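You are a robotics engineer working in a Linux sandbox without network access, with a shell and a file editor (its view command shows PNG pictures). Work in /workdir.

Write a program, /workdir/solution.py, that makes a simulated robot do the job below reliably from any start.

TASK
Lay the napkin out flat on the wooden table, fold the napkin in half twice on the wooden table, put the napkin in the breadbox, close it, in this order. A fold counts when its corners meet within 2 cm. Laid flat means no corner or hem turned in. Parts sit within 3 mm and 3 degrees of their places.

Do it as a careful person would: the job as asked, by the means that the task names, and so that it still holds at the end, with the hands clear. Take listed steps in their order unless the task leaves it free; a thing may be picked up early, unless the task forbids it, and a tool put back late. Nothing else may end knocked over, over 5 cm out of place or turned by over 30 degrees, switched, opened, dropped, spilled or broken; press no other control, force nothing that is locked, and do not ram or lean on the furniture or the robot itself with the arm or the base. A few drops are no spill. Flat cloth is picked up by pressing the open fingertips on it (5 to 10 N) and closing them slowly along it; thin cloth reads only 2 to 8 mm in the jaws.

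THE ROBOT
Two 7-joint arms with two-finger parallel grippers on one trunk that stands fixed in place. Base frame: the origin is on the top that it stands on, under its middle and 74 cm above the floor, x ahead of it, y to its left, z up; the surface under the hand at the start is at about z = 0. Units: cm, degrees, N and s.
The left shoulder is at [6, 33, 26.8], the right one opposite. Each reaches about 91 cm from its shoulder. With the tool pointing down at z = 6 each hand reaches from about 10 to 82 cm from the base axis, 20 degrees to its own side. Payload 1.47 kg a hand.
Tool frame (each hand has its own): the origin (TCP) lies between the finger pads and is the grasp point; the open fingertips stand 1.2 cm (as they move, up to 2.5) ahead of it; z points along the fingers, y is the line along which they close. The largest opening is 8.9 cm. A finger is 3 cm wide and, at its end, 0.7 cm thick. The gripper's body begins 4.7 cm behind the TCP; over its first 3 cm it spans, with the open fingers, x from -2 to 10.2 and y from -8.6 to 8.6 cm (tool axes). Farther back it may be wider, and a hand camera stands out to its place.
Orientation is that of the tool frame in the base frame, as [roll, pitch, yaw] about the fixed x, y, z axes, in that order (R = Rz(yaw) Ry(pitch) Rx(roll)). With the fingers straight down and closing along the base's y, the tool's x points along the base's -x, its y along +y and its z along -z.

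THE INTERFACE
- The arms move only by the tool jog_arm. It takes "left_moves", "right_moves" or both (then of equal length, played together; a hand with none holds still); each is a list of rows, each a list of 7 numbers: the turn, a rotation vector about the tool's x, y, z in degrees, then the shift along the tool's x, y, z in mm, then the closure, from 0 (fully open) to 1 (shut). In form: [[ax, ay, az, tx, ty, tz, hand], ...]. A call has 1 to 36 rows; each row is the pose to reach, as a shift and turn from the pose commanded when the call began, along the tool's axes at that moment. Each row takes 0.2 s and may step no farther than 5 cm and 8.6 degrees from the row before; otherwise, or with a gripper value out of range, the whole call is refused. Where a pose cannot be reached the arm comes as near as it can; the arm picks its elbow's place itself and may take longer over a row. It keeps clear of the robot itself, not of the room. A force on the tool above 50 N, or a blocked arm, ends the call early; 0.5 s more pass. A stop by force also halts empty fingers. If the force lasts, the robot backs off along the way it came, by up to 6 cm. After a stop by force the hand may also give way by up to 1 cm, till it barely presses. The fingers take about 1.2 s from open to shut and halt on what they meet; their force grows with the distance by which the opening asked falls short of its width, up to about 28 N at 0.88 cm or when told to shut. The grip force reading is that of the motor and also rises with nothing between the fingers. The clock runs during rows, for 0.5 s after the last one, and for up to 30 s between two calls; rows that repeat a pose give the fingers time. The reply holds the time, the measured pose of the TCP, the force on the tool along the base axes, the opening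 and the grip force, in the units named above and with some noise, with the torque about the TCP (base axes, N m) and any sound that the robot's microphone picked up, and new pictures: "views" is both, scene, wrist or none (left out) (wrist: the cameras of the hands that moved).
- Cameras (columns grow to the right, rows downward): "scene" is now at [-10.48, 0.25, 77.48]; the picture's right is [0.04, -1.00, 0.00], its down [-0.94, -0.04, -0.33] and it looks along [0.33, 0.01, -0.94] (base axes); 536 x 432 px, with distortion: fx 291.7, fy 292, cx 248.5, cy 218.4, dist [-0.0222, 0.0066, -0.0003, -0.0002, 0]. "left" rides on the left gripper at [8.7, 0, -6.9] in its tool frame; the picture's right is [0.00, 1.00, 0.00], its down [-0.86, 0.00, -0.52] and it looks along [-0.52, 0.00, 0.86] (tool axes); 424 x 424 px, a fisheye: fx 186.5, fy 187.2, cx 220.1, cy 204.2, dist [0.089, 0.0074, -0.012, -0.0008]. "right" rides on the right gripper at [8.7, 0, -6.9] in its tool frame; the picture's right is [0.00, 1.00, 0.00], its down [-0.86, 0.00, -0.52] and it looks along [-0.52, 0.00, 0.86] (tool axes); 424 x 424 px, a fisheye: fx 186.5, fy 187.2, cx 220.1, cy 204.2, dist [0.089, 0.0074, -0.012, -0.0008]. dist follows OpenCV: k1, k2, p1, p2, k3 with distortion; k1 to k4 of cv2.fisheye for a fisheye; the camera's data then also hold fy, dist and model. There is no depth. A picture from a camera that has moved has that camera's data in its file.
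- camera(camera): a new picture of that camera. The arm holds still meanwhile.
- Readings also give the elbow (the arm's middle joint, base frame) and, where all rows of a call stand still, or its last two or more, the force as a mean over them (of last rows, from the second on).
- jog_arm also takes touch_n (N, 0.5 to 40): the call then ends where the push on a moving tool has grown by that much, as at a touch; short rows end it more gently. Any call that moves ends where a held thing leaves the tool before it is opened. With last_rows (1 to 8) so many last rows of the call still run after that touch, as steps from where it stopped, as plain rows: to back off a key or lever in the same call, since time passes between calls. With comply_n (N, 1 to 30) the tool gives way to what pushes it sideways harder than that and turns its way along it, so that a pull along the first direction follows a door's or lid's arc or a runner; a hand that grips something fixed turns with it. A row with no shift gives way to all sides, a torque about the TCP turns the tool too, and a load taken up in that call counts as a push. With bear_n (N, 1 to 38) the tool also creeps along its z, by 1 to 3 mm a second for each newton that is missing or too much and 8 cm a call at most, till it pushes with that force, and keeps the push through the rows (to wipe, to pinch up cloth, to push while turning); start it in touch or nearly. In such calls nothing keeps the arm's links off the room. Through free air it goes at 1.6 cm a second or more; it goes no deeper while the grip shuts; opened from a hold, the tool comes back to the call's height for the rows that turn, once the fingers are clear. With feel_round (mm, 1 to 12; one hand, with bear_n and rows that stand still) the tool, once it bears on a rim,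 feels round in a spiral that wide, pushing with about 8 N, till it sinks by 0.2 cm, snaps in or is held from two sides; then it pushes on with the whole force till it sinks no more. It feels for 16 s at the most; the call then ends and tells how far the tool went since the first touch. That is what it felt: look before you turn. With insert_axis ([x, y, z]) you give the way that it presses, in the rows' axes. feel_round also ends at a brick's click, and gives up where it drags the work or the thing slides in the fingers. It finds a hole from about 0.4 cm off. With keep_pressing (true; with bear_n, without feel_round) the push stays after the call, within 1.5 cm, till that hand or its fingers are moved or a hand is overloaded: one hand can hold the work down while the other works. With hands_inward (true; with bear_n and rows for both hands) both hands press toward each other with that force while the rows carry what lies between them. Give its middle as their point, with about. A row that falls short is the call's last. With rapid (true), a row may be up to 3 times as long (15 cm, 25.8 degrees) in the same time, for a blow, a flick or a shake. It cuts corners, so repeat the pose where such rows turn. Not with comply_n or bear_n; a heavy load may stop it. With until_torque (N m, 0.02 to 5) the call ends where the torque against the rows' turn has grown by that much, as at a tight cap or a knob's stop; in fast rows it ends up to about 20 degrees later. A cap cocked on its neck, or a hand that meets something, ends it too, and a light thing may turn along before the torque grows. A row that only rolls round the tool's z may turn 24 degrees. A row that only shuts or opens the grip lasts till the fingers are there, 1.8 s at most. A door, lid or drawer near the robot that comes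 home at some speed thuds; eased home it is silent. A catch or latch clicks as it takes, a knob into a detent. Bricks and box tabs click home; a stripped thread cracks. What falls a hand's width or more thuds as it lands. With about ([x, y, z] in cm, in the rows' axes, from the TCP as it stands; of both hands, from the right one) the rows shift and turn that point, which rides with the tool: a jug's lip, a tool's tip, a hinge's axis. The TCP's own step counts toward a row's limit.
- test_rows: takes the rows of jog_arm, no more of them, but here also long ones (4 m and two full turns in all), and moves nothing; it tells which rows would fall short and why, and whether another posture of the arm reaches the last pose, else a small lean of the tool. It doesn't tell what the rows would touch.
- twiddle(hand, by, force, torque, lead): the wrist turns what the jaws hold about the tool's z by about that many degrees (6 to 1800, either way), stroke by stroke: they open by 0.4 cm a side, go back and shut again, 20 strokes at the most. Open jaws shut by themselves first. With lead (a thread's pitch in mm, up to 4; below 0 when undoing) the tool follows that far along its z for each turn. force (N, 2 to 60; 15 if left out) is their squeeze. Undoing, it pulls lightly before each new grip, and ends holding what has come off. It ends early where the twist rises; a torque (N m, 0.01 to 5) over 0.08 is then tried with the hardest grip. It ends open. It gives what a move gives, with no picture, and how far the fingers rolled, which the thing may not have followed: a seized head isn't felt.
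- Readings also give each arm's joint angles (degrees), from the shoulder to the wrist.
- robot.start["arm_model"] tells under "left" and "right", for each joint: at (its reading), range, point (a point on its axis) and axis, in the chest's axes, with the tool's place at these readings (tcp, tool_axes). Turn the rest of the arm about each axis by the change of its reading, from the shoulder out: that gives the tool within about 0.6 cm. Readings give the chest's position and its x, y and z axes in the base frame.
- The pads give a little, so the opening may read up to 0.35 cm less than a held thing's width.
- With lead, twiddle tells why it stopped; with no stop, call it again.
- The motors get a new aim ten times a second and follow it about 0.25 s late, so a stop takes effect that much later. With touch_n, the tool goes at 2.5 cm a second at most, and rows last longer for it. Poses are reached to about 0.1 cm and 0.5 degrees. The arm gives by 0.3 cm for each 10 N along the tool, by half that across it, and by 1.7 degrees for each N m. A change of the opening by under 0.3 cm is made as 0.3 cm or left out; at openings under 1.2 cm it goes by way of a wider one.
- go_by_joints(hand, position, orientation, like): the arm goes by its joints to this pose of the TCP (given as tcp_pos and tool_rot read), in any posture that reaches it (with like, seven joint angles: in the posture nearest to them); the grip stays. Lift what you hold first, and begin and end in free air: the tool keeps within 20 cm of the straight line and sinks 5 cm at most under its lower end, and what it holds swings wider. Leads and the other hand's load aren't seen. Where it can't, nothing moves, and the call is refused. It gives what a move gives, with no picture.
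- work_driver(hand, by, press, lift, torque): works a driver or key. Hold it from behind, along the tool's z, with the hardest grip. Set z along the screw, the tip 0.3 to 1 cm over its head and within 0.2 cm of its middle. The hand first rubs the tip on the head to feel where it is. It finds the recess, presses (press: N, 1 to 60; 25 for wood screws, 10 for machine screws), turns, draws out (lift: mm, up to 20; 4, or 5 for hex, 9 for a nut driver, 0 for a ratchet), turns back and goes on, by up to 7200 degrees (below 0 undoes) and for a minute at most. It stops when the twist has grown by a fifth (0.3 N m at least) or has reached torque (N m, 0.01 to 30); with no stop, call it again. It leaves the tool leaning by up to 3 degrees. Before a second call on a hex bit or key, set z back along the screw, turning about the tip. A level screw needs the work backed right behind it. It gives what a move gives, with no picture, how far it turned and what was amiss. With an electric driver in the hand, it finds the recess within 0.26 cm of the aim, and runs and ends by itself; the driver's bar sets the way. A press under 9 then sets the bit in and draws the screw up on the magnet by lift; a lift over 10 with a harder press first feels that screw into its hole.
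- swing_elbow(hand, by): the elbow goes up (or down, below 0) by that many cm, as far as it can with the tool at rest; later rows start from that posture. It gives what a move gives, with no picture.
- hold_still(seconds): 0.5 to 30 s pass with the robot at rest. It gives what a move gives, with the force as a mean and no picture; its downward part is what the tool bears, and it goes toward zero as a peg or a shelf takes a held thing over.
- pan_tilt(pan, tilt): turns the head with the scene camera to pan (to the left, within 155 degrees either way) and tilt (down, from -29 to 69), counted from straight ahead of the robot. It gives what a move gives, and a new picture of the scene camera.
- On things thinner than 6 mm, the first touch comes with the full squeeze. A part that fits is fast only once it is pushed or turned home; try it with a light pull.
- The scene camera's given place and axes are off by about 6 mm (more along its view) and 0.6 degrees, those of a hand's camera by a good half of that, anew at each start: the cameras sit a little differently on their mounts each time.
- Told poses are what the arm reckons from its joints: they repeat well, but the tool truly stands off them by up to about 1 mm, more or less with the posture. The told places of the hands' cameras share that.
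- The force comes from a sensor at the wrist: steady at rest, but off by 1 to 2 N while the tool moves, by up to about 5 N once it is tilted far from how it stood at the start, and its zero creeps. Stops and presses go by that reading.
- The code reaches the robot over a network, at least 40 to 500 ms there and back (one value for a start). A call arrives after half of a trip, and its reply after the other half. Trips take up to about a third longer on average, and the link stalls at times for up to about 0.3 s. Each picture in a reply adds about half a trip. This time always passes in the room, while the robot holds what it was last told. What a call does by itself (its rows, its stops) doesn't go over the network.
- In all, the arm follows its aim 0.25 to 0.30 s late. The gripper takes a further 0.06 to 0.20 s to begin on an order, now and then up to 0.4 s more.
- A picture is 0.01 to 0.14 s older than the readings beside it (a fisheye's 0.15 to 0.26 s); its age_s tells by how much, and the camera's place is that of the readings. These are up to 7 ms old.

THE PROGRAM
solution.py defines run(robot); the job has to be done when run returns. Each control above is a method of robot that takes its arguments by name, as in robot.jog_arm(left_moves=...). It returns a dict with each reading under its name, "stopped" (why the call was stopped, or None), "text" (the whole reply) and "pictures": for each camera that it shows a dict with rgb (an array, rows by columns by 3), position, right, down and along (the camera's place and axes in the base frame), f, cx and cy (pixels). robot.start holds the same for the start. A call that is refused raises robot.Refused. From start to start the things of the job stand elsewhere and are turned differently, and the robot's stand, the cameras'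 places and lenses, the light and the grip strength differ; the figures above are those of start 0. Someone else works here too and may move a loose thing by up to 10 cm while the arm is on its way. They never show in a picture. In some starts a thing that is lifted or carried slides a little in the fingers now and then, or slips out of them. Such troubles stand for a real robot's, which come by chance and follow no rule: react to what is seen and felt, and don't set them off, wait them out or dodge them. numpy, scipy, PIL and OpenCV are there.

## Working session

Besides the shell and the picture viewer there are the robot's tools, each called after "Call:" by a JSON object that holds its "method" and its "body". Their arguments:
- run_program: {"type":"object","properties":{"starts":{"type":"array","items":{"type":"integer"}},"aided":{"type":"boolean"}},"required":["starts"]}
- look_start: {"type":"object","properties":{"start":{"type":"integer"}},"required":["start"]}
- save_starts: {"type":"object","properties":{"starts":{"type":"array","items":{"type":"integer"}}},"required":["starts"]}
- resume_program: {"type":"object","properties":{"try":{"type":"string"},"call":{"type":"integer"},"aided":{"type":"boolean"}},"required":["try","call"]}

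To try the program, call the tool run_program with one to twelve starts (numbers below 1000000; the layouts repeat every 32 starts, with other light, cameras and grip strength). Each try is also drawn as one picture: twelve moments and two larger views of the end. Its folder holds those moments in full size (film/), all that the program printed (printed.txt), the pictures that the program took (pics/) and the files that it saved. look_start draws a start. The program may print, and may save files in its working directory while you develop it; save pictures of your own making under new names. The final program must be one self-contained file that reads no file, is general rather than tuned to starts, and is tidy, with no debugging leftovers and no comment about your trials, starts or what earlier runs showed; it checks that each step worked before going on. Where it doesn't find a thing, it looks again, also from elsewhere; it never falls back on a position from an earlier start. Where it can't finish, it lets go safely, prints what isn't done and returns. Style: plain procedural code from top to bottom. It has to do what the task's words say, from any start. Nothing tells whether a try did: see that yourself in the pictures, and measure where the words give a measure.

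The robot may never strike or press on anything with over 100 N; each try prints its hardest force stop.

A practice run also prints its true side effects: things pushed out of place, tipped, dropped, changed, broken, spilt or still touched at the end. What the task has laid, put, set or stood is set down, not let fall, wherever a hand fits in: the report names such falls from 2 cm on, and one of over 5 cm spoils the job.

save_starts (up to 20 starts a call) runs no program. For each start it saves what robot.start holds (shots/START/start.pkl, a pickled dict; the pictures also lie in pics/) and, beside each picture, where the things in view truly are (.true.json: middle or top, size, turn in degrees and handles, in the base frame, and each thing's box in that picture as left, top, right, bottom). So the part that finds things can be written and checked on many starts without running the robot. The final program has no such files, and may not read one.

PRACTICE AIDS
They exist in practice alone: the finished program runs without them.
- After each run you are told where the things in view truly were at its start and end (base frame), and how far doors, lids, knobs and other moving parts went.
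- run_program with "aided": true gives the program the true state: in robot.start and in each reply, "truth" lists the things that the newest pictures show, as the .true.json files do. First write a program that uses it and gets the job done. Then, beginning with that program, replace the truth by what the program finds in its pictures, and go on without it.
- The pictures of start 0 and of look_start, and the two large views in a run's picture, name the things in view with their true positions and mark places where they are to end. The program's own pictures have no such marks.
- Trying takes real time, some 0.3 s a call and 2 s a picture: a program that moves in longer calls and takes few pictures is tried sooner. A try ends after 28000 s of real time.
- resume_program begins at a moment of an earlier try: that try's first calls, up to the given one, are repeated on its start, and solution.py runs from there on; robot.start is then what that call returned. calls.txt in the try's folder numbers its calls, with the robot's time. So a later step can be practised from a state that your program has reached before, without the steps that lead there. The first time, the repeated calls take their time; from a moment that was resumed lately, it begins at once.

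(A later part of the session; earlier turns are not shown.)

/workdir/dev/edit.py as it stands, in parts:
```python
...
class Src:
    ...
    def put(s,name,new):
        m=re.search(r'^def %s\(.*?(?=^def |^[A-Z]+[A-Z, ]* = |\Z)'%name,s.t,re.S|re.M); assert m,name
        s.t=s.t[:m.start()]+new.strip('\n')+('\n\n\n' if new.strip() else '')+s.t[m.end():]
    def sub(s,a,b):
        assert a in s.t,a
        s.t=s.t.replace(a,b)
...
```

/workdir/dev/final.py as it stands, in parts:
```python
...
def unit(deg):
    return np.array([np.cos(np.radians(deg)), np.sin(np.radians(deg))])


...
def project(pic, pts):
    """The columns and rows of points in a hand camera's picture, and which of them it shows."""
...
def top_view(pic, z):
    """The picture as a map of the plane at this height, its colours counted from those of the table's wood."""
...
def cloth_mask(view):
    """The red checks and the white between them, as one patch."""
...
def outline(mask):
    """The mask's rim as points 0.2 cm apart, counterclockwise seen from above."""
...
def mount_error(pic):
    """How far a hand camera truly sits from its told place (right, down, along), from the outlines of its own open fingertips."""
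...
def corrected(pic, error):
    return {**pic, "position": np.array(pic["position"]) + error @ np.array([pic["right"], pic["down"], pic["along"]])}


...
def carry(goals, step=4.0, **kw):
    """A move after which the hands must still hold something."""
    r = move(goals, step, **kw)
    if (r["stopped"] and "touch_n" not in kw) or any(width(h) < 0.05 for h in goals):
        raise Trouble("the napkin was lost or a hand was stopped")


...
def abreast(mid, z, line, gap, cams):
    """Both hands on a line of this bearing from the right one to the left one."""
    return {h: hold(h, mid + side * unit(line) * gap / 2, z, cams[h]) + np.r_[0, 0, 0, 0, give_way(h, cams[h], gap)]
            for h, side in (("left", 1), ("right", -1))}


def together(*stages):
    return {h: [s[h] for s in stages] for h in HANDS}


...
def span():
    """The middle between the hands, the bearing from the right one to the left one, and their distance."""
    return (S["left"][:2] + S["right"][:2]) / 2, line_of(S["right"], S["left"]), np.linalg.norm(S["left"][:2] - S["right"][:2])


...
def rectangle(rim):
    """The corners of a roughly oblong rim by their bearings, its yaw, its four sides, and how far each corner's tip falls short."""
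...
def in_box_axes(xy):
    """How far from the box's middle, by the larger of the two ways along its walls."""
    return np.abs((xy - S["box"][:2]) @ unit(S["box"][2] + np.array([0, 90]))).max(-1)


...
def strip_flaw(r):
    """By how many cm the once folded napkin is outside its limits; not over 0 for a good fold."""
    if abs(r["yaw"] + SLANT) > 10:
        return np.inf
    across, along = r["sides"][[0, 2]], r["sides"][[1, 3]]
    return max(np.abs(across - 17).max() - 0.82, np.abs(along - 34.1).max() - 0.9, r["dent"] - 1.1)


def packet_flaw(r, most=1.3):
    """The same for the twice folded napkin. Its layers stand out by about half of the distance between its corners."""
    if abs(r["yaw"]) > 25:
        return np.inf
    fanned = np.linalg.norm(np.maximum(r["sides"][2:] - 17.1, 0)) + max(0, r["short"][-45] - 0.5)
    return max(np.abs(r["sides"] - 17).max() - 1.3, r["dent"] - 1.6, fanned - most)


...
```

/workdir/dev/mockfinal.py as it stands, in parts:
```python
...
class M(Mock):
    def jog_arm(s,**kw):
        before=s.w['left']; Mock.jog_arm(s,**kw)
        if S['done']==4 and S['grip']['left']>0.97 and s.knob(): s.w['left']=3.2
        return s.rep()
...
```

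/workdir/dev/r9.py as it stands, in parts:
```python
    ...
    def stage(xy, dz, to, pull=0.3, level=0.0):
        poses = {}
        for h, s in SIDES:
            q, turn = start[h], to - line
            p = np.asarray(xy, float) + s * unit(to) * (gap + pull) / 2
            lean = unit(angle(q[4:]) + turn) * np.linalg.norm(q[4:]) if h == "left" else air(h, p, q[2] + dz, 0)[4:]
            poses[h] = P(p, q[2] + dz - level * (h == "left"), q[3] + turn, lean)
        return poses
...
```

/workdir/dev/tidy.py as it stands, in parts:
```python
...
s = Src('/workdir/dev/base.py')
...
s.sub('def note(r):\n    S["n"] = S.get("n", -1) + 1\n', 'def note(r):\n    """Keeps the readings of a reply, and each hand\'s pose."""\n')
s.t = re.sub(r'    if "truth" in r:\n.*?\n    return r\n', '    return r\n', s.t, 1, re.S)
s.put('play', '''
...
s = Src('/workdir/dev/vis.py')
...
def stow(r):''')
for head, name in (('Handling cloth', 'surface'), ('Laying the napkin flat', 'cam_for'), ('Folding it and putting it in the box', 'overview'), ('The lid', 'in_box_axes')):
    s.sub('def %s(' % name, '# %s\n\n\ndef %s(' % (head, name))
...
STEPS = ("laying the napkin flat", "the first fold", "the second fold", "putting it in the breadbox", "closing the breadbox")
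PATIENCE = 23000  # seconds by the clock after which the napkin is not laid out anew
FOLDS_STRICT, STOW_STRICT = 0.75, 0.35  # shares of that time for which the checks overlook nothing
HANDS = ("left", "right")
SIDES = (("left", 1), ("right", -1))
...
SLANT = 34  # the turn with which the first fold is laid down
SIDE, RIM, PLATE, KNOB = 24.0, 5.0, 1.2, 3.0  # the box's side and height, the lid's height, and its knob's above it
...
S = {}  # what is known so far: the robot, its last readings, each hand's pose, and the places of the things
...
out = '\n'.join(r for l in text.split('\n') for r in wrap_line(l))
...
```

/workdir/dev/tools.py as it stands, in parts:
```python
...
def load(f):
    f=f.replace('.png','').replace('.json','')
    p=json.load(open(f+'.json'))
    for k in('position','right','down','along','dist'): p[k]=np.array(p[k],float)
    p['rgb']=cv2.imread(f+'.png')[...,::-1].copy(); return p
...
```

```bash
cd /workdir/dev; python - <<'EOF'
t=open('tidy.py').read()
add = '''s.put('held_line', \'\'\'
def held_line(pull=0.3):
    """Gives a function for the two hands' poses as they carry a line between them, from its middle, height and bearing."""
    (_, line, gap), cams = span(), {h: S[h][3] for h in HANDS}
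    return lambda xy, z, to: abreast(np.asarray(xy, float), z, to, gap + pull, {h: cams[h] + to - line for h in HANDS})
\'\'\')
s.sub('    carry(together(out(5.5, 8), out(3, 4.6), *[stage(arc(SLANT * t), z, 90 - SLANT * t) for t, z in ((0, 4), (0.25, 3.7), (0.5, 3.6), (0.75, 3.5), (1, 3.4))]), 2)', '    sweep = [stage(arc(SLANT * t), z, 90 - SLANT * t) for t, z in ((0, 4), (0.25, 3.7), (0.5, 3.6), (0.75, 3.5), (1, 3.4))]\\n    carry(together(out(5.5, 8), out(3, 4.6), *sweep), 2)')
s.sub('        z = RIM if name == "box" else np.interp(in_box_axes(S["lid"][:2]), [0.5, 1, 11, 13, 23, 24], PLATE + np.array([RIM - 0.6, RIM, RIM, 3, 2.5, 0]))', '        raised = np.interp(in_box_axes(S["lid"][:2]), [0.5, 1, 11, 13, 23, 24], [RIM - 0.6, RIM, RIM, 3, 2.5, 0])\\n        z = RIM if name == "box" else PLATE + raised')
s.sub('for h, side in (("left", 1), ("right", -1))}', 'for h, side in SIDES}')
s.sub('def carry(goals, step=4.0, **kw):', 'def carry(goals, step=4.0, **kw):')
'''
t=t.replace("for head, name in (('Handling cloth'", add+"for head, name in (('Handling cloth'")
t=t.replace("s.t, 1, re.S)","s.t, count=1, flags=re.S)")
open('tidy.py','w').write(t)
EOF
python tidy.py; cd /tmp/m; sed -i "s/if S\['done'\]==4 and S\['grip'\]/if S['grip']/" /workdir/dev/mockfinal.py
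(timeout 100 python /workdir/dev/mockfinal.py 058_start15 280 > a.txt 2>&1 &  timeout 100 python /workdir/dev/mockfinal.py 058_start16 520 > b.txt 2>&1; wait); grep -v '!!' a.txt | tr '\n' ';'; echo; echo; grep -v '!!' b.txt | tr '\n' ';'
cd /workdir; sed 's/^PATIENCE = 23000 /PATIENCE = 2450 /' dev/final.py > solution.py; diff dev/final.py solution.py; grep -nE "truth|pickle|open\(|log\(" solution.py
```

```text
undefined set() unused {'run'}
1544 lines; long: []
{'mount': 2, 'zone': 2, 'u': 6, 'lid': 3, 'c': 13, 'ridge': 8, 'Ah': 1, 'Ad': 1, 'Aend': 1, 'Bh': 1, 'Bd': 1, 'Bend': 1, 'Bnear': 1, 'Cp': 1, 'Ch': 1, 'Cd': 1, 'Cend': 1, 'Cnear': 1, 'box': 1, 'held': 2};survey_table  12;drape  41;push_lid_aside  53;spread  98;spread  134;stroke  162;spread  201;square_up  237;lay_flat  258;fold_once  295;strip_flaw -0.25 295;strip_flaw -0.25 295;fold_again  342;take_packet  368;stow  392;stowed_flaw 0.24 392;stowed_flaw 0.24 392;seat_lid  422;close_box  426;The napkin's corners may be over 2 cm apart after: putting it in the breadbox.;recover  426;END 4 ['putting it in the breadbox'];

{'mount': 2, 'zone': 2, 'u': 8, 'lid': 1, 'c': 5, 'ridge': 8, 'Ah': 1, 'Ad': 1, 'Aend': 1, 'Bh': 1, 'Bd': 1, 'Bend': 1, 'Bnear': 1};survey_table  12;drape  41;push_lid_aside  54;spread  95;spread  131;spread  169;stroke  191;lay_flat  205;fold_once  242;strip_flaw -0.4 242;strip_flaw -0.4 242;fold_again  289;drape  311;spread  350;spread  389;drape  419;spread  455;drape  483;spread  519;drape  549;lay_flat TROUBLE the time ran out before the napkin lay flat;Stopped: the time ran out before the napkin lay flat. Not done: laying the napkin flat, the first fold, the second fold, putting it in the breadbox, closing the breadbox.;recover  550;END 0 [];14c14
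< PATIENCE = 23000  # seconds by the clock after which the napkin is not laid out anew
---
> PATIENCE = 2450  # seconds by the clock after which the napkin is not laid out anew
272:    logs = np.log(rgb + 2)
441:    logs = np.log(cv2.GaussianBlur(pic["rgb"].astype(np.float32), (0, 0), 0.7) + 2)
929:def nearly_open(r):
933:def lies_open(r):
1112:            if lies_open(r) and lies_well(r):
1125:            pair = open_hem(r, turned) if nearly_open(r) else None
```

```bash
cd /workdir; sed 's/^PATIENCE = 23000 /PATIENCE = 2700 /' dev/final.py > solution.py; python -c "import solution; print(solution.PATIENCE)"
```

```text
2700
```

Call:
{"method": "run_program", "body": {"starts": [100,101,102,103,104,105,106,107,108,109]}}

```text
start 100: the program ran to its end; ended at 1009 s after 450 calls; force stops 0; side effects: none; picture: runs/060_start100/film.png
truly, at the start (base frame, cm): napkin middle [8.4, 54.2, 1.7], its own corners [[5.7, 57.1, 0.1], [11.8, 63.3, 0.7], [17.2, 51.3, 2.3], [5.7, 42.7, 0.1]], 21% lying open; wooden table top [15.3, 16.0, 0.0], turned -90.0 degrees; breadbox inside top [38.3, -14.0, 0.6], turned 90.0 degrees; breadbox lid middle [41.4, 55.1, 2.1], turned -177.0 degrees; breadbox middle [38.3, -14.0, 2.5], turned 90.0 degrees
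truly, at the end (base frame, cm): napkin middle [42.6, 17.7, 0.4], its own corners [[49.7, 8.3, 0.2], [53.9, 13.5, 1.2], [54.0, 13.8, 0.1], [51.3, 12.6, 0.1]], 28% lying open; wooden table top [15.3, 16.0, 0.0], turned -90.0 degrees; breadbox inside top [38.3, -14.0, 0.6], turned 90.0 degrees; breadbox lid middle [41.5, 67.0, 2.1], turned -176.0 degrees; breadbox middle [38.3, -14.0, 2.5], turned 90.0 degrees
Stopped: the time ran out before the napkin lay flat. Not done: laying the napkin flat, the first fold, the second fold, putting it in the breadbox, closing the breadbox.

start 101: the program ran to its end; ended at 667 s after 297 calls; force stops 0; side effects: none; picture: runs/060_start101/film.png
truly, at the start (base frame, cm): napkin middle [9.7, 52.8, 1.9], its own corners [[7.3, 55.7, 0.1], [13.7, 60.5, 0.5], [23.7, 47.2, 0.1], [2.5, 43.6, 0.1]], 29% lying open; wooden table top [15.3, 11.0, 0.0], turned -90.0 degrees; breadbox inside top [38.3, -19.0, 0.6], turned 90.0 degrees; breadbox lid middle [41.5, 59.4, 2.1], turned 0.0 degrees; breadbox middle [38.3, -19.0, 2.5], turned 90.0 degrees
truly, at the end (base frame, cm): napkin middle [33.3, 7.6, 0.6], its own corners [[36.2, 10.3, 0.1], [52.0, 19.9, 0.1], [44.6, 9.5, 0.7], [19.6, 1.6, 1.1]], 56% lying open; wooden table top [15.3, 11.0, 0.0], turned -90.0 degrees; breadbox inside top [38.3, -19.0, 0.6], turned 90.0 degrees; breadbox lid middle [41.5, 66.9, 2.1], turned 0.0 degrees; breadbox middle [38.3, -19.0, 2.5], turned 90.0 degrees
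Stopped: the time ran out before the napkin lay flat. Not done: laying the napkin flat, the first fold, the second fold, putting it in the breadbox, closing the breadbox.

start 102: the program ran to its end; ended at 1076 s after 534 calls; force stops 0; side effects: none; picture: runs/060_start102/film.png
truly, at the start (base frame, cm): napkin middle [8.6, 66.9, 2.0], its own corners [[6.1, 69.9, 0.1], [12.9, 76.5, 0.1], [15.3, 65.9, 2.9], [-1.3, 56.1, 0.1]], 23% lying open; wooden table top [15.3, 21.0, 0.0], turned -90.0 degrees; breadbox inside top [38.3, -9.0, 0.6], turned 90.0 degrees; breadbox lid middle [41.1, 60.1, 2.1], turned 87.0 degrees; breadbox middle [38.3, -9.0, 2.5], turned 90.0 degrees
truly, at the end (base frame, cm): wooden table top [15.3, 21.0, 0.0], turned -90.0 degrees; breadbox lid middle [38.4, -9.1, 6.5], turned 90.0 degrees; breadbox middle [38.4, -9.1, 2.5], turned 90.0 degrees
The napkin's corners may be over 2 cm apart after: the second fold, putting it in the breadbox.

start 103: the program ran to its end; ended at 889 s after 421 calls; force stops 0; side effects: none; picture: runs/060_start103/film.png
truly, at the start (base frame, cm): napkin middle [13.2, 55.5, 2.0], its own corners [[10.0, 58.5, 0.1], [17.7, 64.1, 0.6], [24.0, 53.2, 0.1], [2.6, 47.1, 0.1]], 27% lying open; wooden table top [20.3, 16.0, 0.0], turned -90.0 degrees; breadbox inside top [43.3, -14.0, 0.6], turned 90.0 degrees; breadbox lid middle [45.2, 66.3, 2.1], turned -89.0 degrees; breadbox middle [43.3, -14.0, 2.5], turned 90.0 degrees
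truly, at the end (base frame, cm): wooden table top [20.3, 16.0, 0.0], turned -90.0 degrees; breadbox lid middle [43.4, -14.0, 6.5], turned -90.0 degrees; breadbox middle [43.4, -14.1, 2.5], turned 90.0 degrees
The napkin's corners may be over 2 cm apart after: the first fold.

start 104: the program ran to its end; ended at 661 s after 307 calls; force stops 0; side effects: none; picture: runs/060_start104/film.png
truly, at the start (base frame, cm): napkin middle [15.6, 60.9, 1.7], its own corners [[13.1, 63.4, 0.1], [19.9, 69.5, 0.8], [25.3, 55.9, 0.1], [6.4, 52.1, 0.1]], 29% lying open; wooden table top [20.3, 21.0, 0.0], turned -90.0 degrees; breadbox inside top [43.3, -9.0, 0.6], turned 90.0 degrees; breadbox lid middle [44.3, 63.0, 2.1], turned 90.0 degrees; breadbox middle [43.3, -9.0, 2.5], turned 90.0 degrees
truly, at the end (base frame, cm): napkin middle [42.3, 23.1, 0.2], its own corners [[58.4, 39.7, 0.2], [26.4, 37.6, 0.1], [25.4, 6.7, 1.2], [58.6, 6.3, 0.1]], 95% lying open; wooden table top [20.3, 21.0, 0.0], turned -90.0 degrees; breadbox inside top [43.3, -9.0, 0.6], turned 90.0 degrees; breadbox lid middle [44.3, 63.0, 2.1], turned 90.0 degrees; breadbox middle [43.3, -9.0, 2.5], turned 90.0 degrees
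Stopped: the time ran out before the napkin lay flat. Not done: laying the napkin flat, the first fold, the second fold, putting it in the breadbox, closing the breadbox.

start 105: the program ran to its end; ended at 881 s after 442 calls; force stops 0; side effects: none; picture: runs/060_start105/film.png
truly, at the start (base frame, cm): napkin middle [13.7, 55.3, 1.7], its own corners [[9.7, 58.4, 0.1], [17.1, 64.4, 0.9], [26.8, 53.3, 0.1], [7.8, 44.9, 0.1]], 30% lying open; wooden table top [20.3, 11.0, 0.0], turned -90.0 degrees; breadbox inside top [43.3, -19.0, 0.6], turned 90.0 degrees; breadbox lid middle [44.3, 53.0, 2.1], turned 90.0 degrees; breadbox middle [43.3, -19.0, 2.5], turned 90.0 degrees
truly, at the end (base frame, cm): wooden table top [20.3, 11.0, 0.0], turned -90.0 degrees; breadbox lid middle [43.2, -18.9, 6.5], turned 90.0 degrees; breadbox middle [43.3, -18.9, 2.5], turned 90.0 degrees
The napkin's corners may be over 2 cm apart after: putting it in the breadbox.

start 106: the program ran to its end; ended at 661 s after 332 calls; force stops 2, the hardest at 68 N; side effects: none; picture: runs/060_start106/film.png
truly, at the start (base frame, cm): napkin middle [12.1, 54.1, 2.2], its own corners [[9.4, 57.6, 0.1], [17.7, 61.2, 1.2], [20.1, 49.3, 0.1], [3.1, 47.3, 0.1]], 23% lying open; wooden table top [20.3, 16.0, 0.0], turned -90.0 degrees; breadbox inside top [43.3, -14.0, 0.6], turned 90.0 degrees; breadbox lid middle [44.3, 58.0, 2.1], turned 90.0 degrees; breadbox middle [43.3, -14.0, 2.5], turned 90.0 degrees
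truly, at the end (base frame, cm): napkin middle [44.5, 28.7, 0.3], its own corners [[29.6, 38.9, 0.1], [26.3, 16.5, 0.1], [59.0, 9.3, 0.1], [60.0, 43.2, 0.1]], 81% lying open; wooden table top [20.3, 16.0, 0.0], turned -90.0 degrees; breadbox inside top [43.3, -14.0, 0.6], turned 90.0 degrees; breadbox lid middle [44.3, 58.0, 2.1], turned 90.0 degrees; breadbox middle [43.3, -14.0, 2.5], turned 90.0 degrees
Stopped: the time ran out before the napkin lay flat. Not done: laying the napkin flat, the first fold, the second fold, putting it in the breadbox, closing the breadbox.

start 107: the program ran to its end; ended at 761 s after 373 calls; force stops 0; side effects: none; picture: runs/060_start107/film.png
truly, at the start (base frame, cm): napkin middle [12.3, 57.2, 1.7], its own corners [[11.0, 61.1, 0.1], [19.5, 64.0, 0.2], [18.7, 52.9, 0.1], [-1.3, 54.4, 0.1]], 33% lying open; wooden table top [20.3, 16.0, 0.0], turned -90.0 degrees; breadbox inside top [43.3, -14.0, 0.6], turned 90.0 degrees; breadbox lid middle [44.3, 58.0, 2.1], turned 90.0 degrees; breadbox middle [43.3, -14.0, 2.5], turned 90.0 degrees
truly, at the end (base frame, cm): napkin middle [40.6, 24.3, 0.1], its own corners [[58.3, 41.4, 0.1], [57.3, 7.0, 0.1], [22.7, 7.5, 0.1], [23.8, 41.6, 0.1]], 99% lying open; wooden table top [20.3, 16.0, 0.0], turned -90.0 degrees; breadbox inside top [43.3, -14.0, 0.6], turned 90.0 degrees; breadbox lid middle [44.3, 58.0, 2.1], turned 90.0 degrees; breadbox middle [43.3, -14.0, 2.5], turned 90.0 degrees
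Stopped: the time ran out before the napkin lay flat. Not done: laying the napkin flat, the first fold, the second fold, putting it in the breadbox, closing the breadbox.

start 108: the program ran to its end; ended at 952 s after 483 calls; force stops 0; side effects: none; picture: runs/060_start108/film.png
truly, at the start (base frame, cm): napkin middle [14.1, 61.1, 2.0], its own corners [[10.5, 64.6, 0.1], [19.4, 68.9, 0.4], [20.7, 56.6, 0.1], [2.4, 54.4, 0.2]], 25% lying open; wooden table top [20.3, 21.0, 0.0], turned -90.0 degrees; breadbox inside top [43.3, -9.0, 0.6], turned 90.0 degrees; breadbox lid middle [44.3, 63.0, 2.1], turned 90.0 degrees; breadbox middle [43.3, -9.0, 2.5], turned 90.0 degrees
truly, at the end (base frame, cm): wooden table top [20.3, 21.0, 0.0], turned -90.0 degrees; breadbox lid middle [43.3, -9.0, 6.5], turned 90.0 degrees; breadbox middle [43.3, -9.0, 2.5], turned 90.0 degrees

start 109: the program ran to its end; ended at 725 s after 341 calls; force stops 0; side effects: none; picture: runs/060_start109/film.png
truly, at the start (base frame, cm): napkin middle [14.5, 60.0, 2.0], its own corners [[11.3, 63.0, 0.1], [18.8, 68.9, 0.1], [21.8, 60.1, 0.1], [8.9, 51.7, 0.1]], 22% lying open; wooden table top [20.3, 16.0, 0.0], turned -90.0 degrees; breadbox inside top [43.3, -14.0, 0.6], turned 90.0 degrees; breadbox lid middle [44.3, 58.0, 2.1], turned 90.0 degrees; breadbox middle [43.3, -14.0, 2.5], turned 90.0 degrees
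truly, at the end (base frame, cm): napkin middle [41.8, 26.4, 0.1], its own corners [[58.0, 44.1, 0.1], [25.3, 41.4, 0.9], [26.2, 12.0, 0.1], [59.5, 10.1, 0.1]], 98% lying open; wooden table top [20.3, 16.0, 0.0], turned -90.0 degrees; breadbox inside top [43.3, -14.0, 0.6], turned 90.0 degrees; breadbox lid middle [44.3, 58.0, 2.1], turned 90.0 degrees; breadbox middle [43.3, -14.0, 2.5], turned 90.0 degrees
Stopped: the time ran out before the napkin lay flat. Not done: laying the napkin flat, the first fold, the second fold, putting it in the breadbox, closing the breadbox.
```

```bash
cd /workdir; ls runs/060_start108 runs/060_start108/pics | head -20; head -5 runs/060_start106/calls.txt | cut -c1-300; grep -n -i -B6 -A4 "stop" runs/060_start106/calls.txt | cut -c1-260 | head -60
```

```text
runs/060_start108:
calls.txt
film
film.png
pics
printed.txt
solution.py

runs/060_start108/pics:
000_left.json
000_left.png
000_right.json
000_right.png
000_scene.json
000_scene.png
005_left.json
005_left.png
006_right.json
006_right.png
008_left.json
1 1.9 s jog_arm
2 5.7 s go_by_joints
3 8.6 s go_by_joints
4 8.6 s camera
5 8.8 s camera
```

View /workdir/runs/060_start108/film.png

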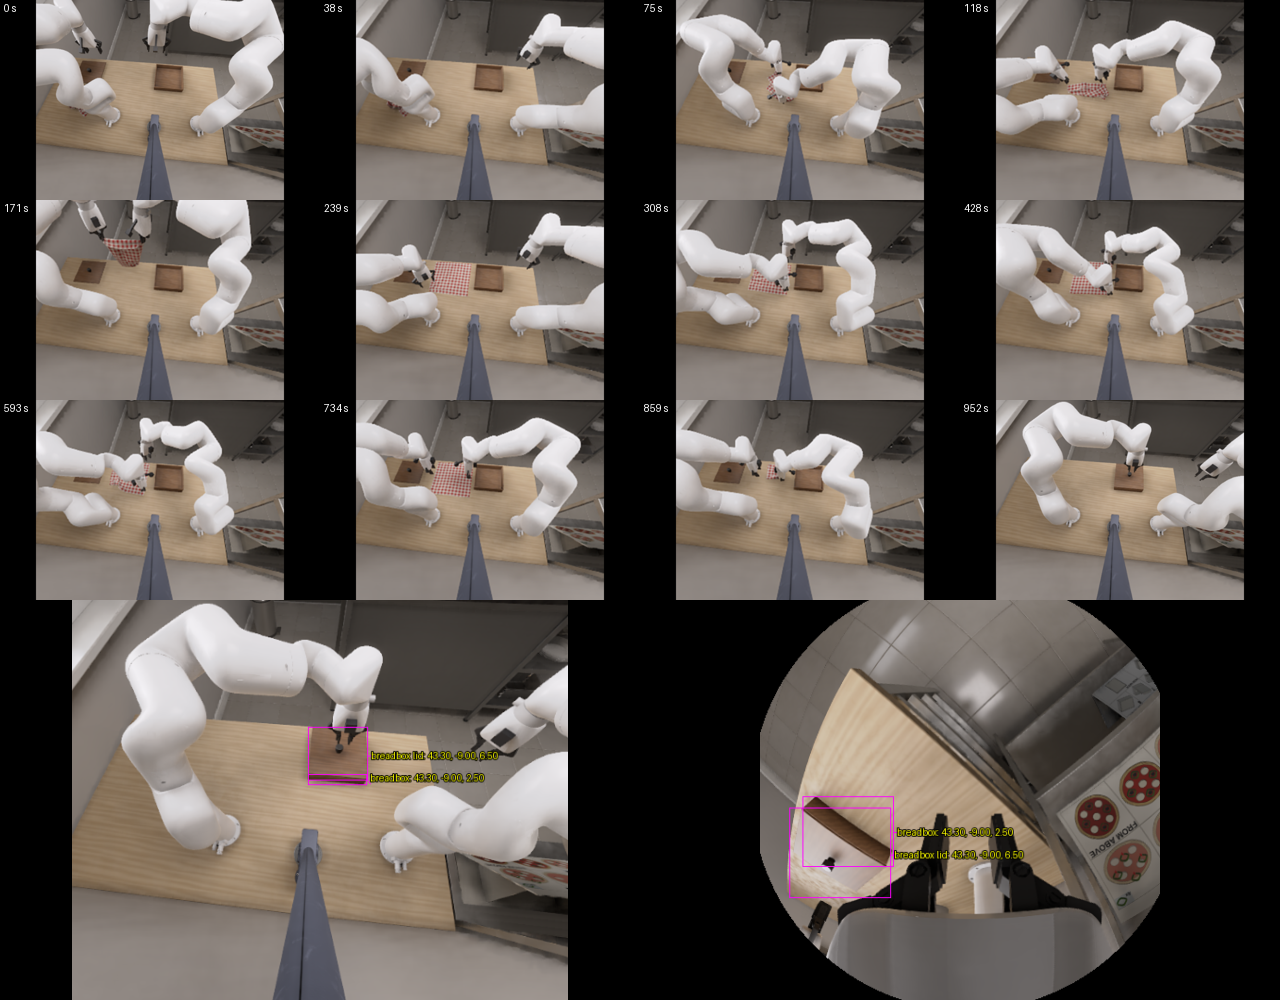

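View /workdir/runs/060_start106/film.png

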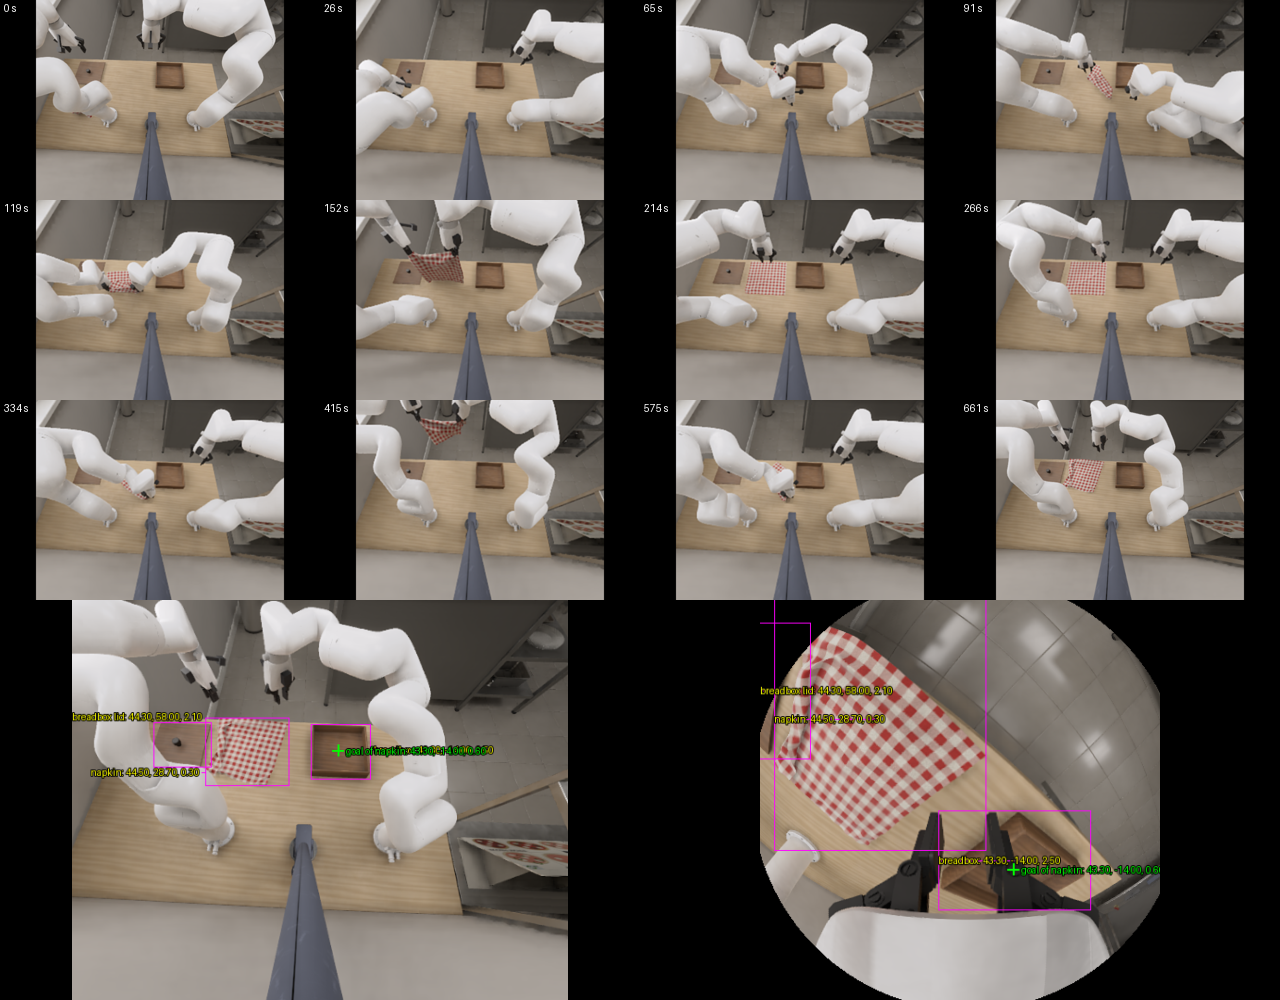

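```bash
cd /workdir; cp dev/final.py /tmp/final_keep.py; cat runs/060_start106/printed.txt; python - <<'EOF'
import json,glob,numpy as np,cv2
exec(open('/workdir/dev/final.py').read())
print(json.load(open('runs/060_start108/pics/005_left.json')))
rows=[]
for s,box in ((102,(38.3,-9)),(103,(43.3,-14)),(105,(43.3,-19)),(108,(43.3,-9))):
    fs=sorted(glob.glob(f'runs/060_start{s}/pics/*_left.json'))[-16:]
    for f in fs:
        d=json.load(open(f)); print(s,f[-13:-10],np.round(d.get('position',d.get('pos')),0),end=' | ')
    print()
EOF
```

```text
Stopped: the time ran out before the napkin lay flat. Not done: laying the napkin flat, the first fold, the second fold, putting it in the breadbox, closing the breadbox.
{'position': [48.61, 1.96, 36.82], 'right': [0.0037, -1.0, -0.0006], 'down': [-0.8558, -0.0035, 0.5173], 'along': [-0.5172, -0.0014, -0.8558], 'f': 186.5, 'cx': 220.1, 'cy': 204.2, 'fy': 187.2, 'dist': [0.089, 0.0074, -0.012, -0.0008], 'model': 'fisheye', 'age_s': 0.194}
102 475 [21. 49. 19.] | 102 484 [21. 49. 19.] | 102 486 [55. 48. 19.] | 102 488 [54. 13. 19.] | 102 490 [19. 14. 19.] | 102 495 [38. 55. 18.] | 102 502 [38. 55.  9.] | 102 511 [45. 28. 33.] | 102 524 [25. 35. 16.] | 102 547 [47. 22. 25.] | 102 571 [45. -8. 26.] | 102 573 [43. -8. 26.] | 102 576 [46. 67. 22.] | 102 581 [47. -9. 18.] | 102 583 [47. -9. 18.] | 102 590 [43. -9. 26.] | 
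103 362 [46. 18. 34.] | 103 366 [26. 42. 19.] | 103 369 [60. 42. 19.] | 103 371 [59.  6. 19.] | 103 373 [24.  7. 19.] | 103 378 [42. 48. 18.] | 103 386 [43. 48.  9.] | 103 395 [45. 24. 33.] | 103 407 [29. 32. 16.] | 103 423 [52. 16. 25.] | 103 453 [ 50. -14.  26.] | 103 455 [ 49. -14.  26.] | 103 458 [50. 66. 22.] | 103 464 [ 52. -14.  18.] | 103 466 [ 52. -14.  18.] | 103 473 [ 48. -14.  26.] | 
105 385 [58. 43. 19.] | 105 387 [59.  8. 19.] | 105 389 [24.  7. 19.] | 105 395 [40. 49. 18.] | 105 401 [40. 49.  9.] | 105 411 [45. 24. 33.] | 105 422 [27. 31. 16.] | 105 446 [52. 15. 25.] | 105 472 [ 50. -18.  26.] | 105 474 [ 48. -18.  26.] | 105 477 [49. 59. 22.] | 105 483 [ 51. -19.  18.] | 105 485 [ 52. -19.  18.] | 105 487 [ 52. -19.  18.] | 105 489 [ 52. -19.  18.] | 105 495 [ 48. -19.  27.] | 
108 422 [58.  5. 19.] | 108 424 [23.  6. 19.] | 108 430 [41. 47. 18.] | 108 436 [41. 47.  9.] | 108 446 [45. 27. 33.] | 108 458 [28. 35. 16.] | 108 474 [51. 21. 25.] | 108 505 [50. -9. 26.] | 108 508 [48. -9. 26.] | 108 511 [49. 63. 22.] | 108 518 [49. 63. 22.] | 108 520 [43. 68. 22.] | 108 525 [52. -9. 18.] | 108 527 [52. -9. 18.] | 108 529 [52. -9. 18.] | 108 536 [48. -9. 26.] | 
```

```bash
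cd /workdir; python - <<'EOF'
import json,glob,numpy as np,cv2
exec(open('/workdir/dev/final.py').read())
def L(s,n):
    f=f'runs/060_start{s}/pics/{n}_left'; d=json.load(open(f+'.json'))
    d={k:(np.array(v) if isinstance(v,list) else v) for k,v in d.items()}; d['rgb']=cv2.imread(f+'.png')[...,::-1].copy(); return d
rows=[]
for s,ns in ((102,(511,547,571)),(103,(395,423,453)),(105,(411,446,472)),(108,(446,474,505))):
    row=[]; err=mount_error(L(s,'005'))[0]
    for k,n in enumerate(ns):
        p=corrected(L(s,n),err); z=(0.4,0.4,1.0)[k]
        r=rectangle(outline(cloth_mask(top_view(p,z))))
        fan=np.linalg.norm(np.maximum(r["sides"][2:] - 17.1, 0)) + max(0, r["short"][-45] - 0.5)
        print(s,'ABC'[k],r['sides'].round(1),'dent %.1f'%r['dent'],'flaw %.2f'%(strip_flaw(r) if k==0 else packet_flaw(r,1.3 if k==1 else 1.0)),'fan %.2f'%fan if k else '')
        c=np.mean(list(r['corners'].values()),0); h=(21,12,12)[k]
        X,Y=np.meshgrid(np.linspace(c[0]+h,c[0]-h,400),np.linspace(c[1]+h,c[1]-h,400),indexing='ij')
        u,v,ok=project(p,np.dstack([X,Y,np.full_like(X,z)]))
        im=cv2.remap(p['rgb'],u.astype(np.float32),v.astype(np.float32),cv2.INTER_CUBIC)[...,::-1].copy()
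        cv2.putText(im,f'{s} {"ABC"[k]}',(5,18),0,0.6,(255,0,0),2); cv2.line(im,(10,390),(10+int(400/h),390),(255,0,0),3); row.append(im)
    rows.append(np.vstack(row))
cv2.imwrite('/tmp/end.png',np.hstack(rows))
EOF
```

```text
102 A [17.  33.4 16.8 34.5] dent 0.8 flaw -0.16 
102 B [17.5 17.2 18.2 18.2] dent 1.4 flaw 1.20 fan 2.50
102 C [17.4 17.9 18.2 18.7] dent 1.2 flaw 2.00 fan 3.00
103 A [17.3 34.5 16.9 35.1] dent 1.2 flaw 0.15 
103 B [17.3 17.  17.5 17.1] dent 0.4 flaw -0.84 fan 0.36
103 C [17.6 17.5 17.7 17.8] dent 0.6 flaw -0.08 fan 0.92
105 A [17.  34.2 17.1 34.3] dent 0.4 flaw -0.66 
105 B [17.3 17.  17.6 17.1] dent 0.3 flaw -0.67 fan 0.59
105 C [17.5 17.1 17.8 17.8] dent 0.9 flaw 0.51 fan 1.51
108 A [16.9 33.4 17.2 34.1] dent 0.7 flaw -0.18 
108 B [17.8 17.  17.9 17.7] dent 0.6 flaw -0.29 fan 1.01
108 C [17.3 17.2 17.4 17.4] dent 0.5 flaw -0.51 fan 0.49
```

View /tmp/end.png

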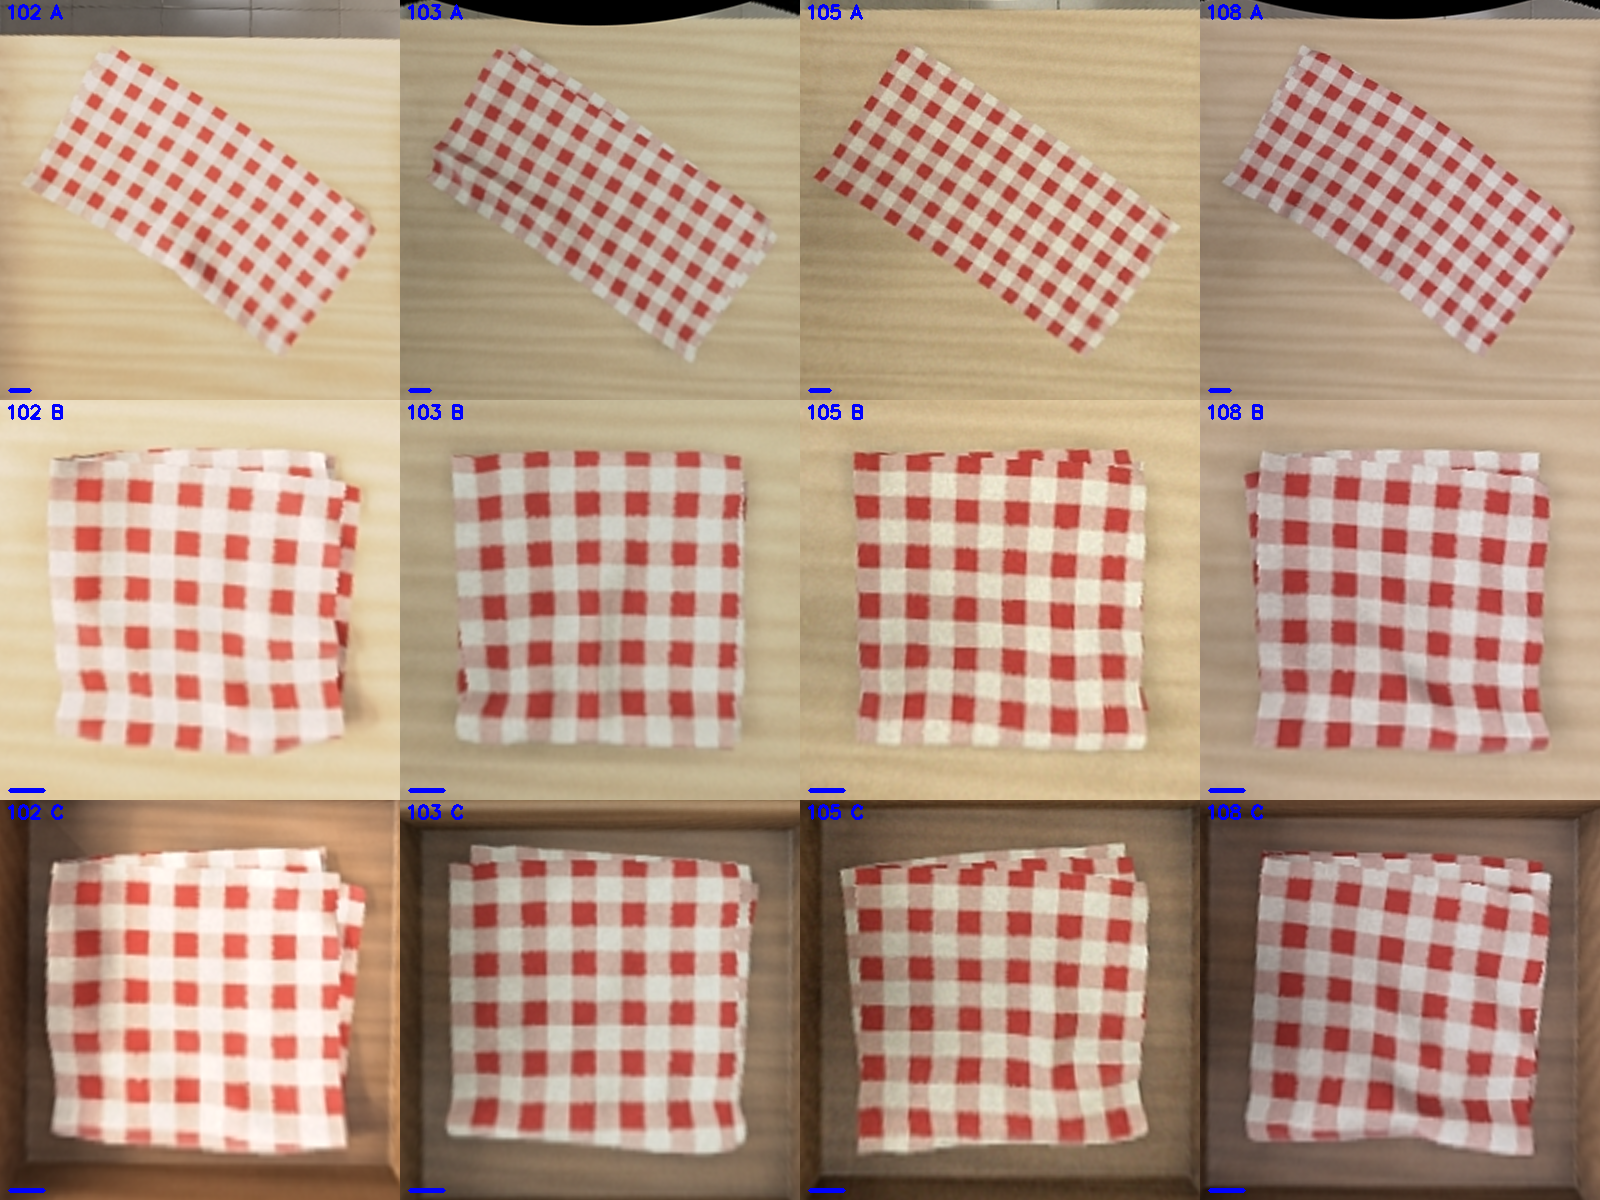

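```bash
cd /workdir; python - <<'EOF'
import json,glob,numpy as np,cv2
exec(open('/workdir/dev/final.py').read())
def L(s,n):
    f=f'runs/060_start{s}/pics/{n}_left'; d=json.load(open(f+'.json'))
    d={k:(np.array(v) if isinstance(v,list) else v) for k,v in d.items()}; d['rgb']=cv2.imread(f+'.png')[...,::-1].copy(); return d
rows=[]
for s,ns in ((103,(395,423,453)),(108,(446,474,505))):
    row=[]; err=mount_error(L(s,'005'))[0]
    for k,n,cn in ((0,ns[0],45),(0,ns[0],-45),(1,ns[1],-45),(2,ns[2],-45)):
        p=corrected(L(s,n),err); z=(0.4,0.4,1.0)[k]
        r=rectangle(outline(cloth_mask(top_view(p,z)))); c=r['corners'][cn]-1.5*unit(cn+r['yaw']); h=4
        X,Y=np.meshgrid(np.linspace(c[0]+h,c[0]-h,400),np.linspace(c[1]+h,c[1]-h,400),indexing='ij')
        u,v,ok=project(p,np.dstack([X,Y,np.full_like(X,z)]))
        im=cv2.remap(p['rgb'],u.astype(np.float32),v.astype(np.float32),cv2.INTER_CUBIC)[...,::-1].copy()
        cv2.putText(im,f'{s} {"ABC"[k]} {cn}',(5,18),0,0.6,(255,0,0),2); cv2.line(im,(10,390),(110,390),(255,0,0),3); row.append(im)
    rows.append(np.hstack(row))
cv2.imwrite('/tmp/zoom.png',np.vstack(rows))
for s in range(100,110):
    out=''
    for f in sorted(glob.glob(f'runs/060_start{s}/pics/*_left.json'))[2:]:
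        x,y,z=json.load(open(f))['position']
        out+='A' if abs(z-32.9)<.4 else 'B' if abs(z-24.9)<.4 else 'c' if abs(z-18.9)<.4 else 'u' if abs(z-33.9)<.4 else 'm' if z<10.5 else '.'
    print(s,out)
EOF
sed -n 22,52p runs/060_start106/calls.txt | tr '\n' ';'
```

```text
100 ....uuuuucccccccuccccccucccccucccccucccccucccccucccccc.mA.B
101 ....uuuuuuuuuuuuuu
102 ....uuuuuucccccuccccuuccccuccccuccccuccccucccccuccccucccccuccccc.mA.B......
103 ...uuuccccccuuuuuuuuuccccucccc.mA.B......
104 ...uuuccccc.mAuuuuuuuuuuuu
105 ....uuuuu.ccccu..ccccuccccccuu..ccccu.ccc.mA.B........
106 ...uuuuu.cccu.ccc.mAuuuuuuuuu
107 ...uuuccccccuu.ccc.mA.Buuuuuuuccccccu..ccc
108 ...uuuuuccccc.muu.ccccu.cccuuuuu..cccccu.ccc.mA.B.........
109 ...uuuuuu.ccccucccc.mAuuuuuucccccc
22 47.4 s jog_arm;23 48.6 s jog_arm;24 49.8 s jog_arm;25 52.0 s go_by_joints;26 53.5 s jog_arm;27 53.7 s camera;28 56.7 s jog_arm;29 60.4 s jog_arm;30 61.4 s jog_arm;31 63.6 s jog_arm;32 65.4 s jog_arm;33 66.6 s jog_arm;34 67.8 s jog_arm;35 69.0 s jog_arm;36 71.4 s jog_arm;37 72.7 s jog_arm;38 74.0 s jog_arm;39 75.2 s jog_arm;40 76.6 s jog_arm;41 77.6 s go_by_joints;42 78.6 s jog_arm;43 80.0 s jog_arm;44 81.0 s jog_arm;45 84.2 s jog_arm;46 86.3 s jog_arm;47 86.4 s camera;48 88.3 s jog_arm;49 90.6 s jog_arm;50 91.6 s swing_elbow;51 93.2 s go_by_joints;52 94.2 s jog_arm;
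```

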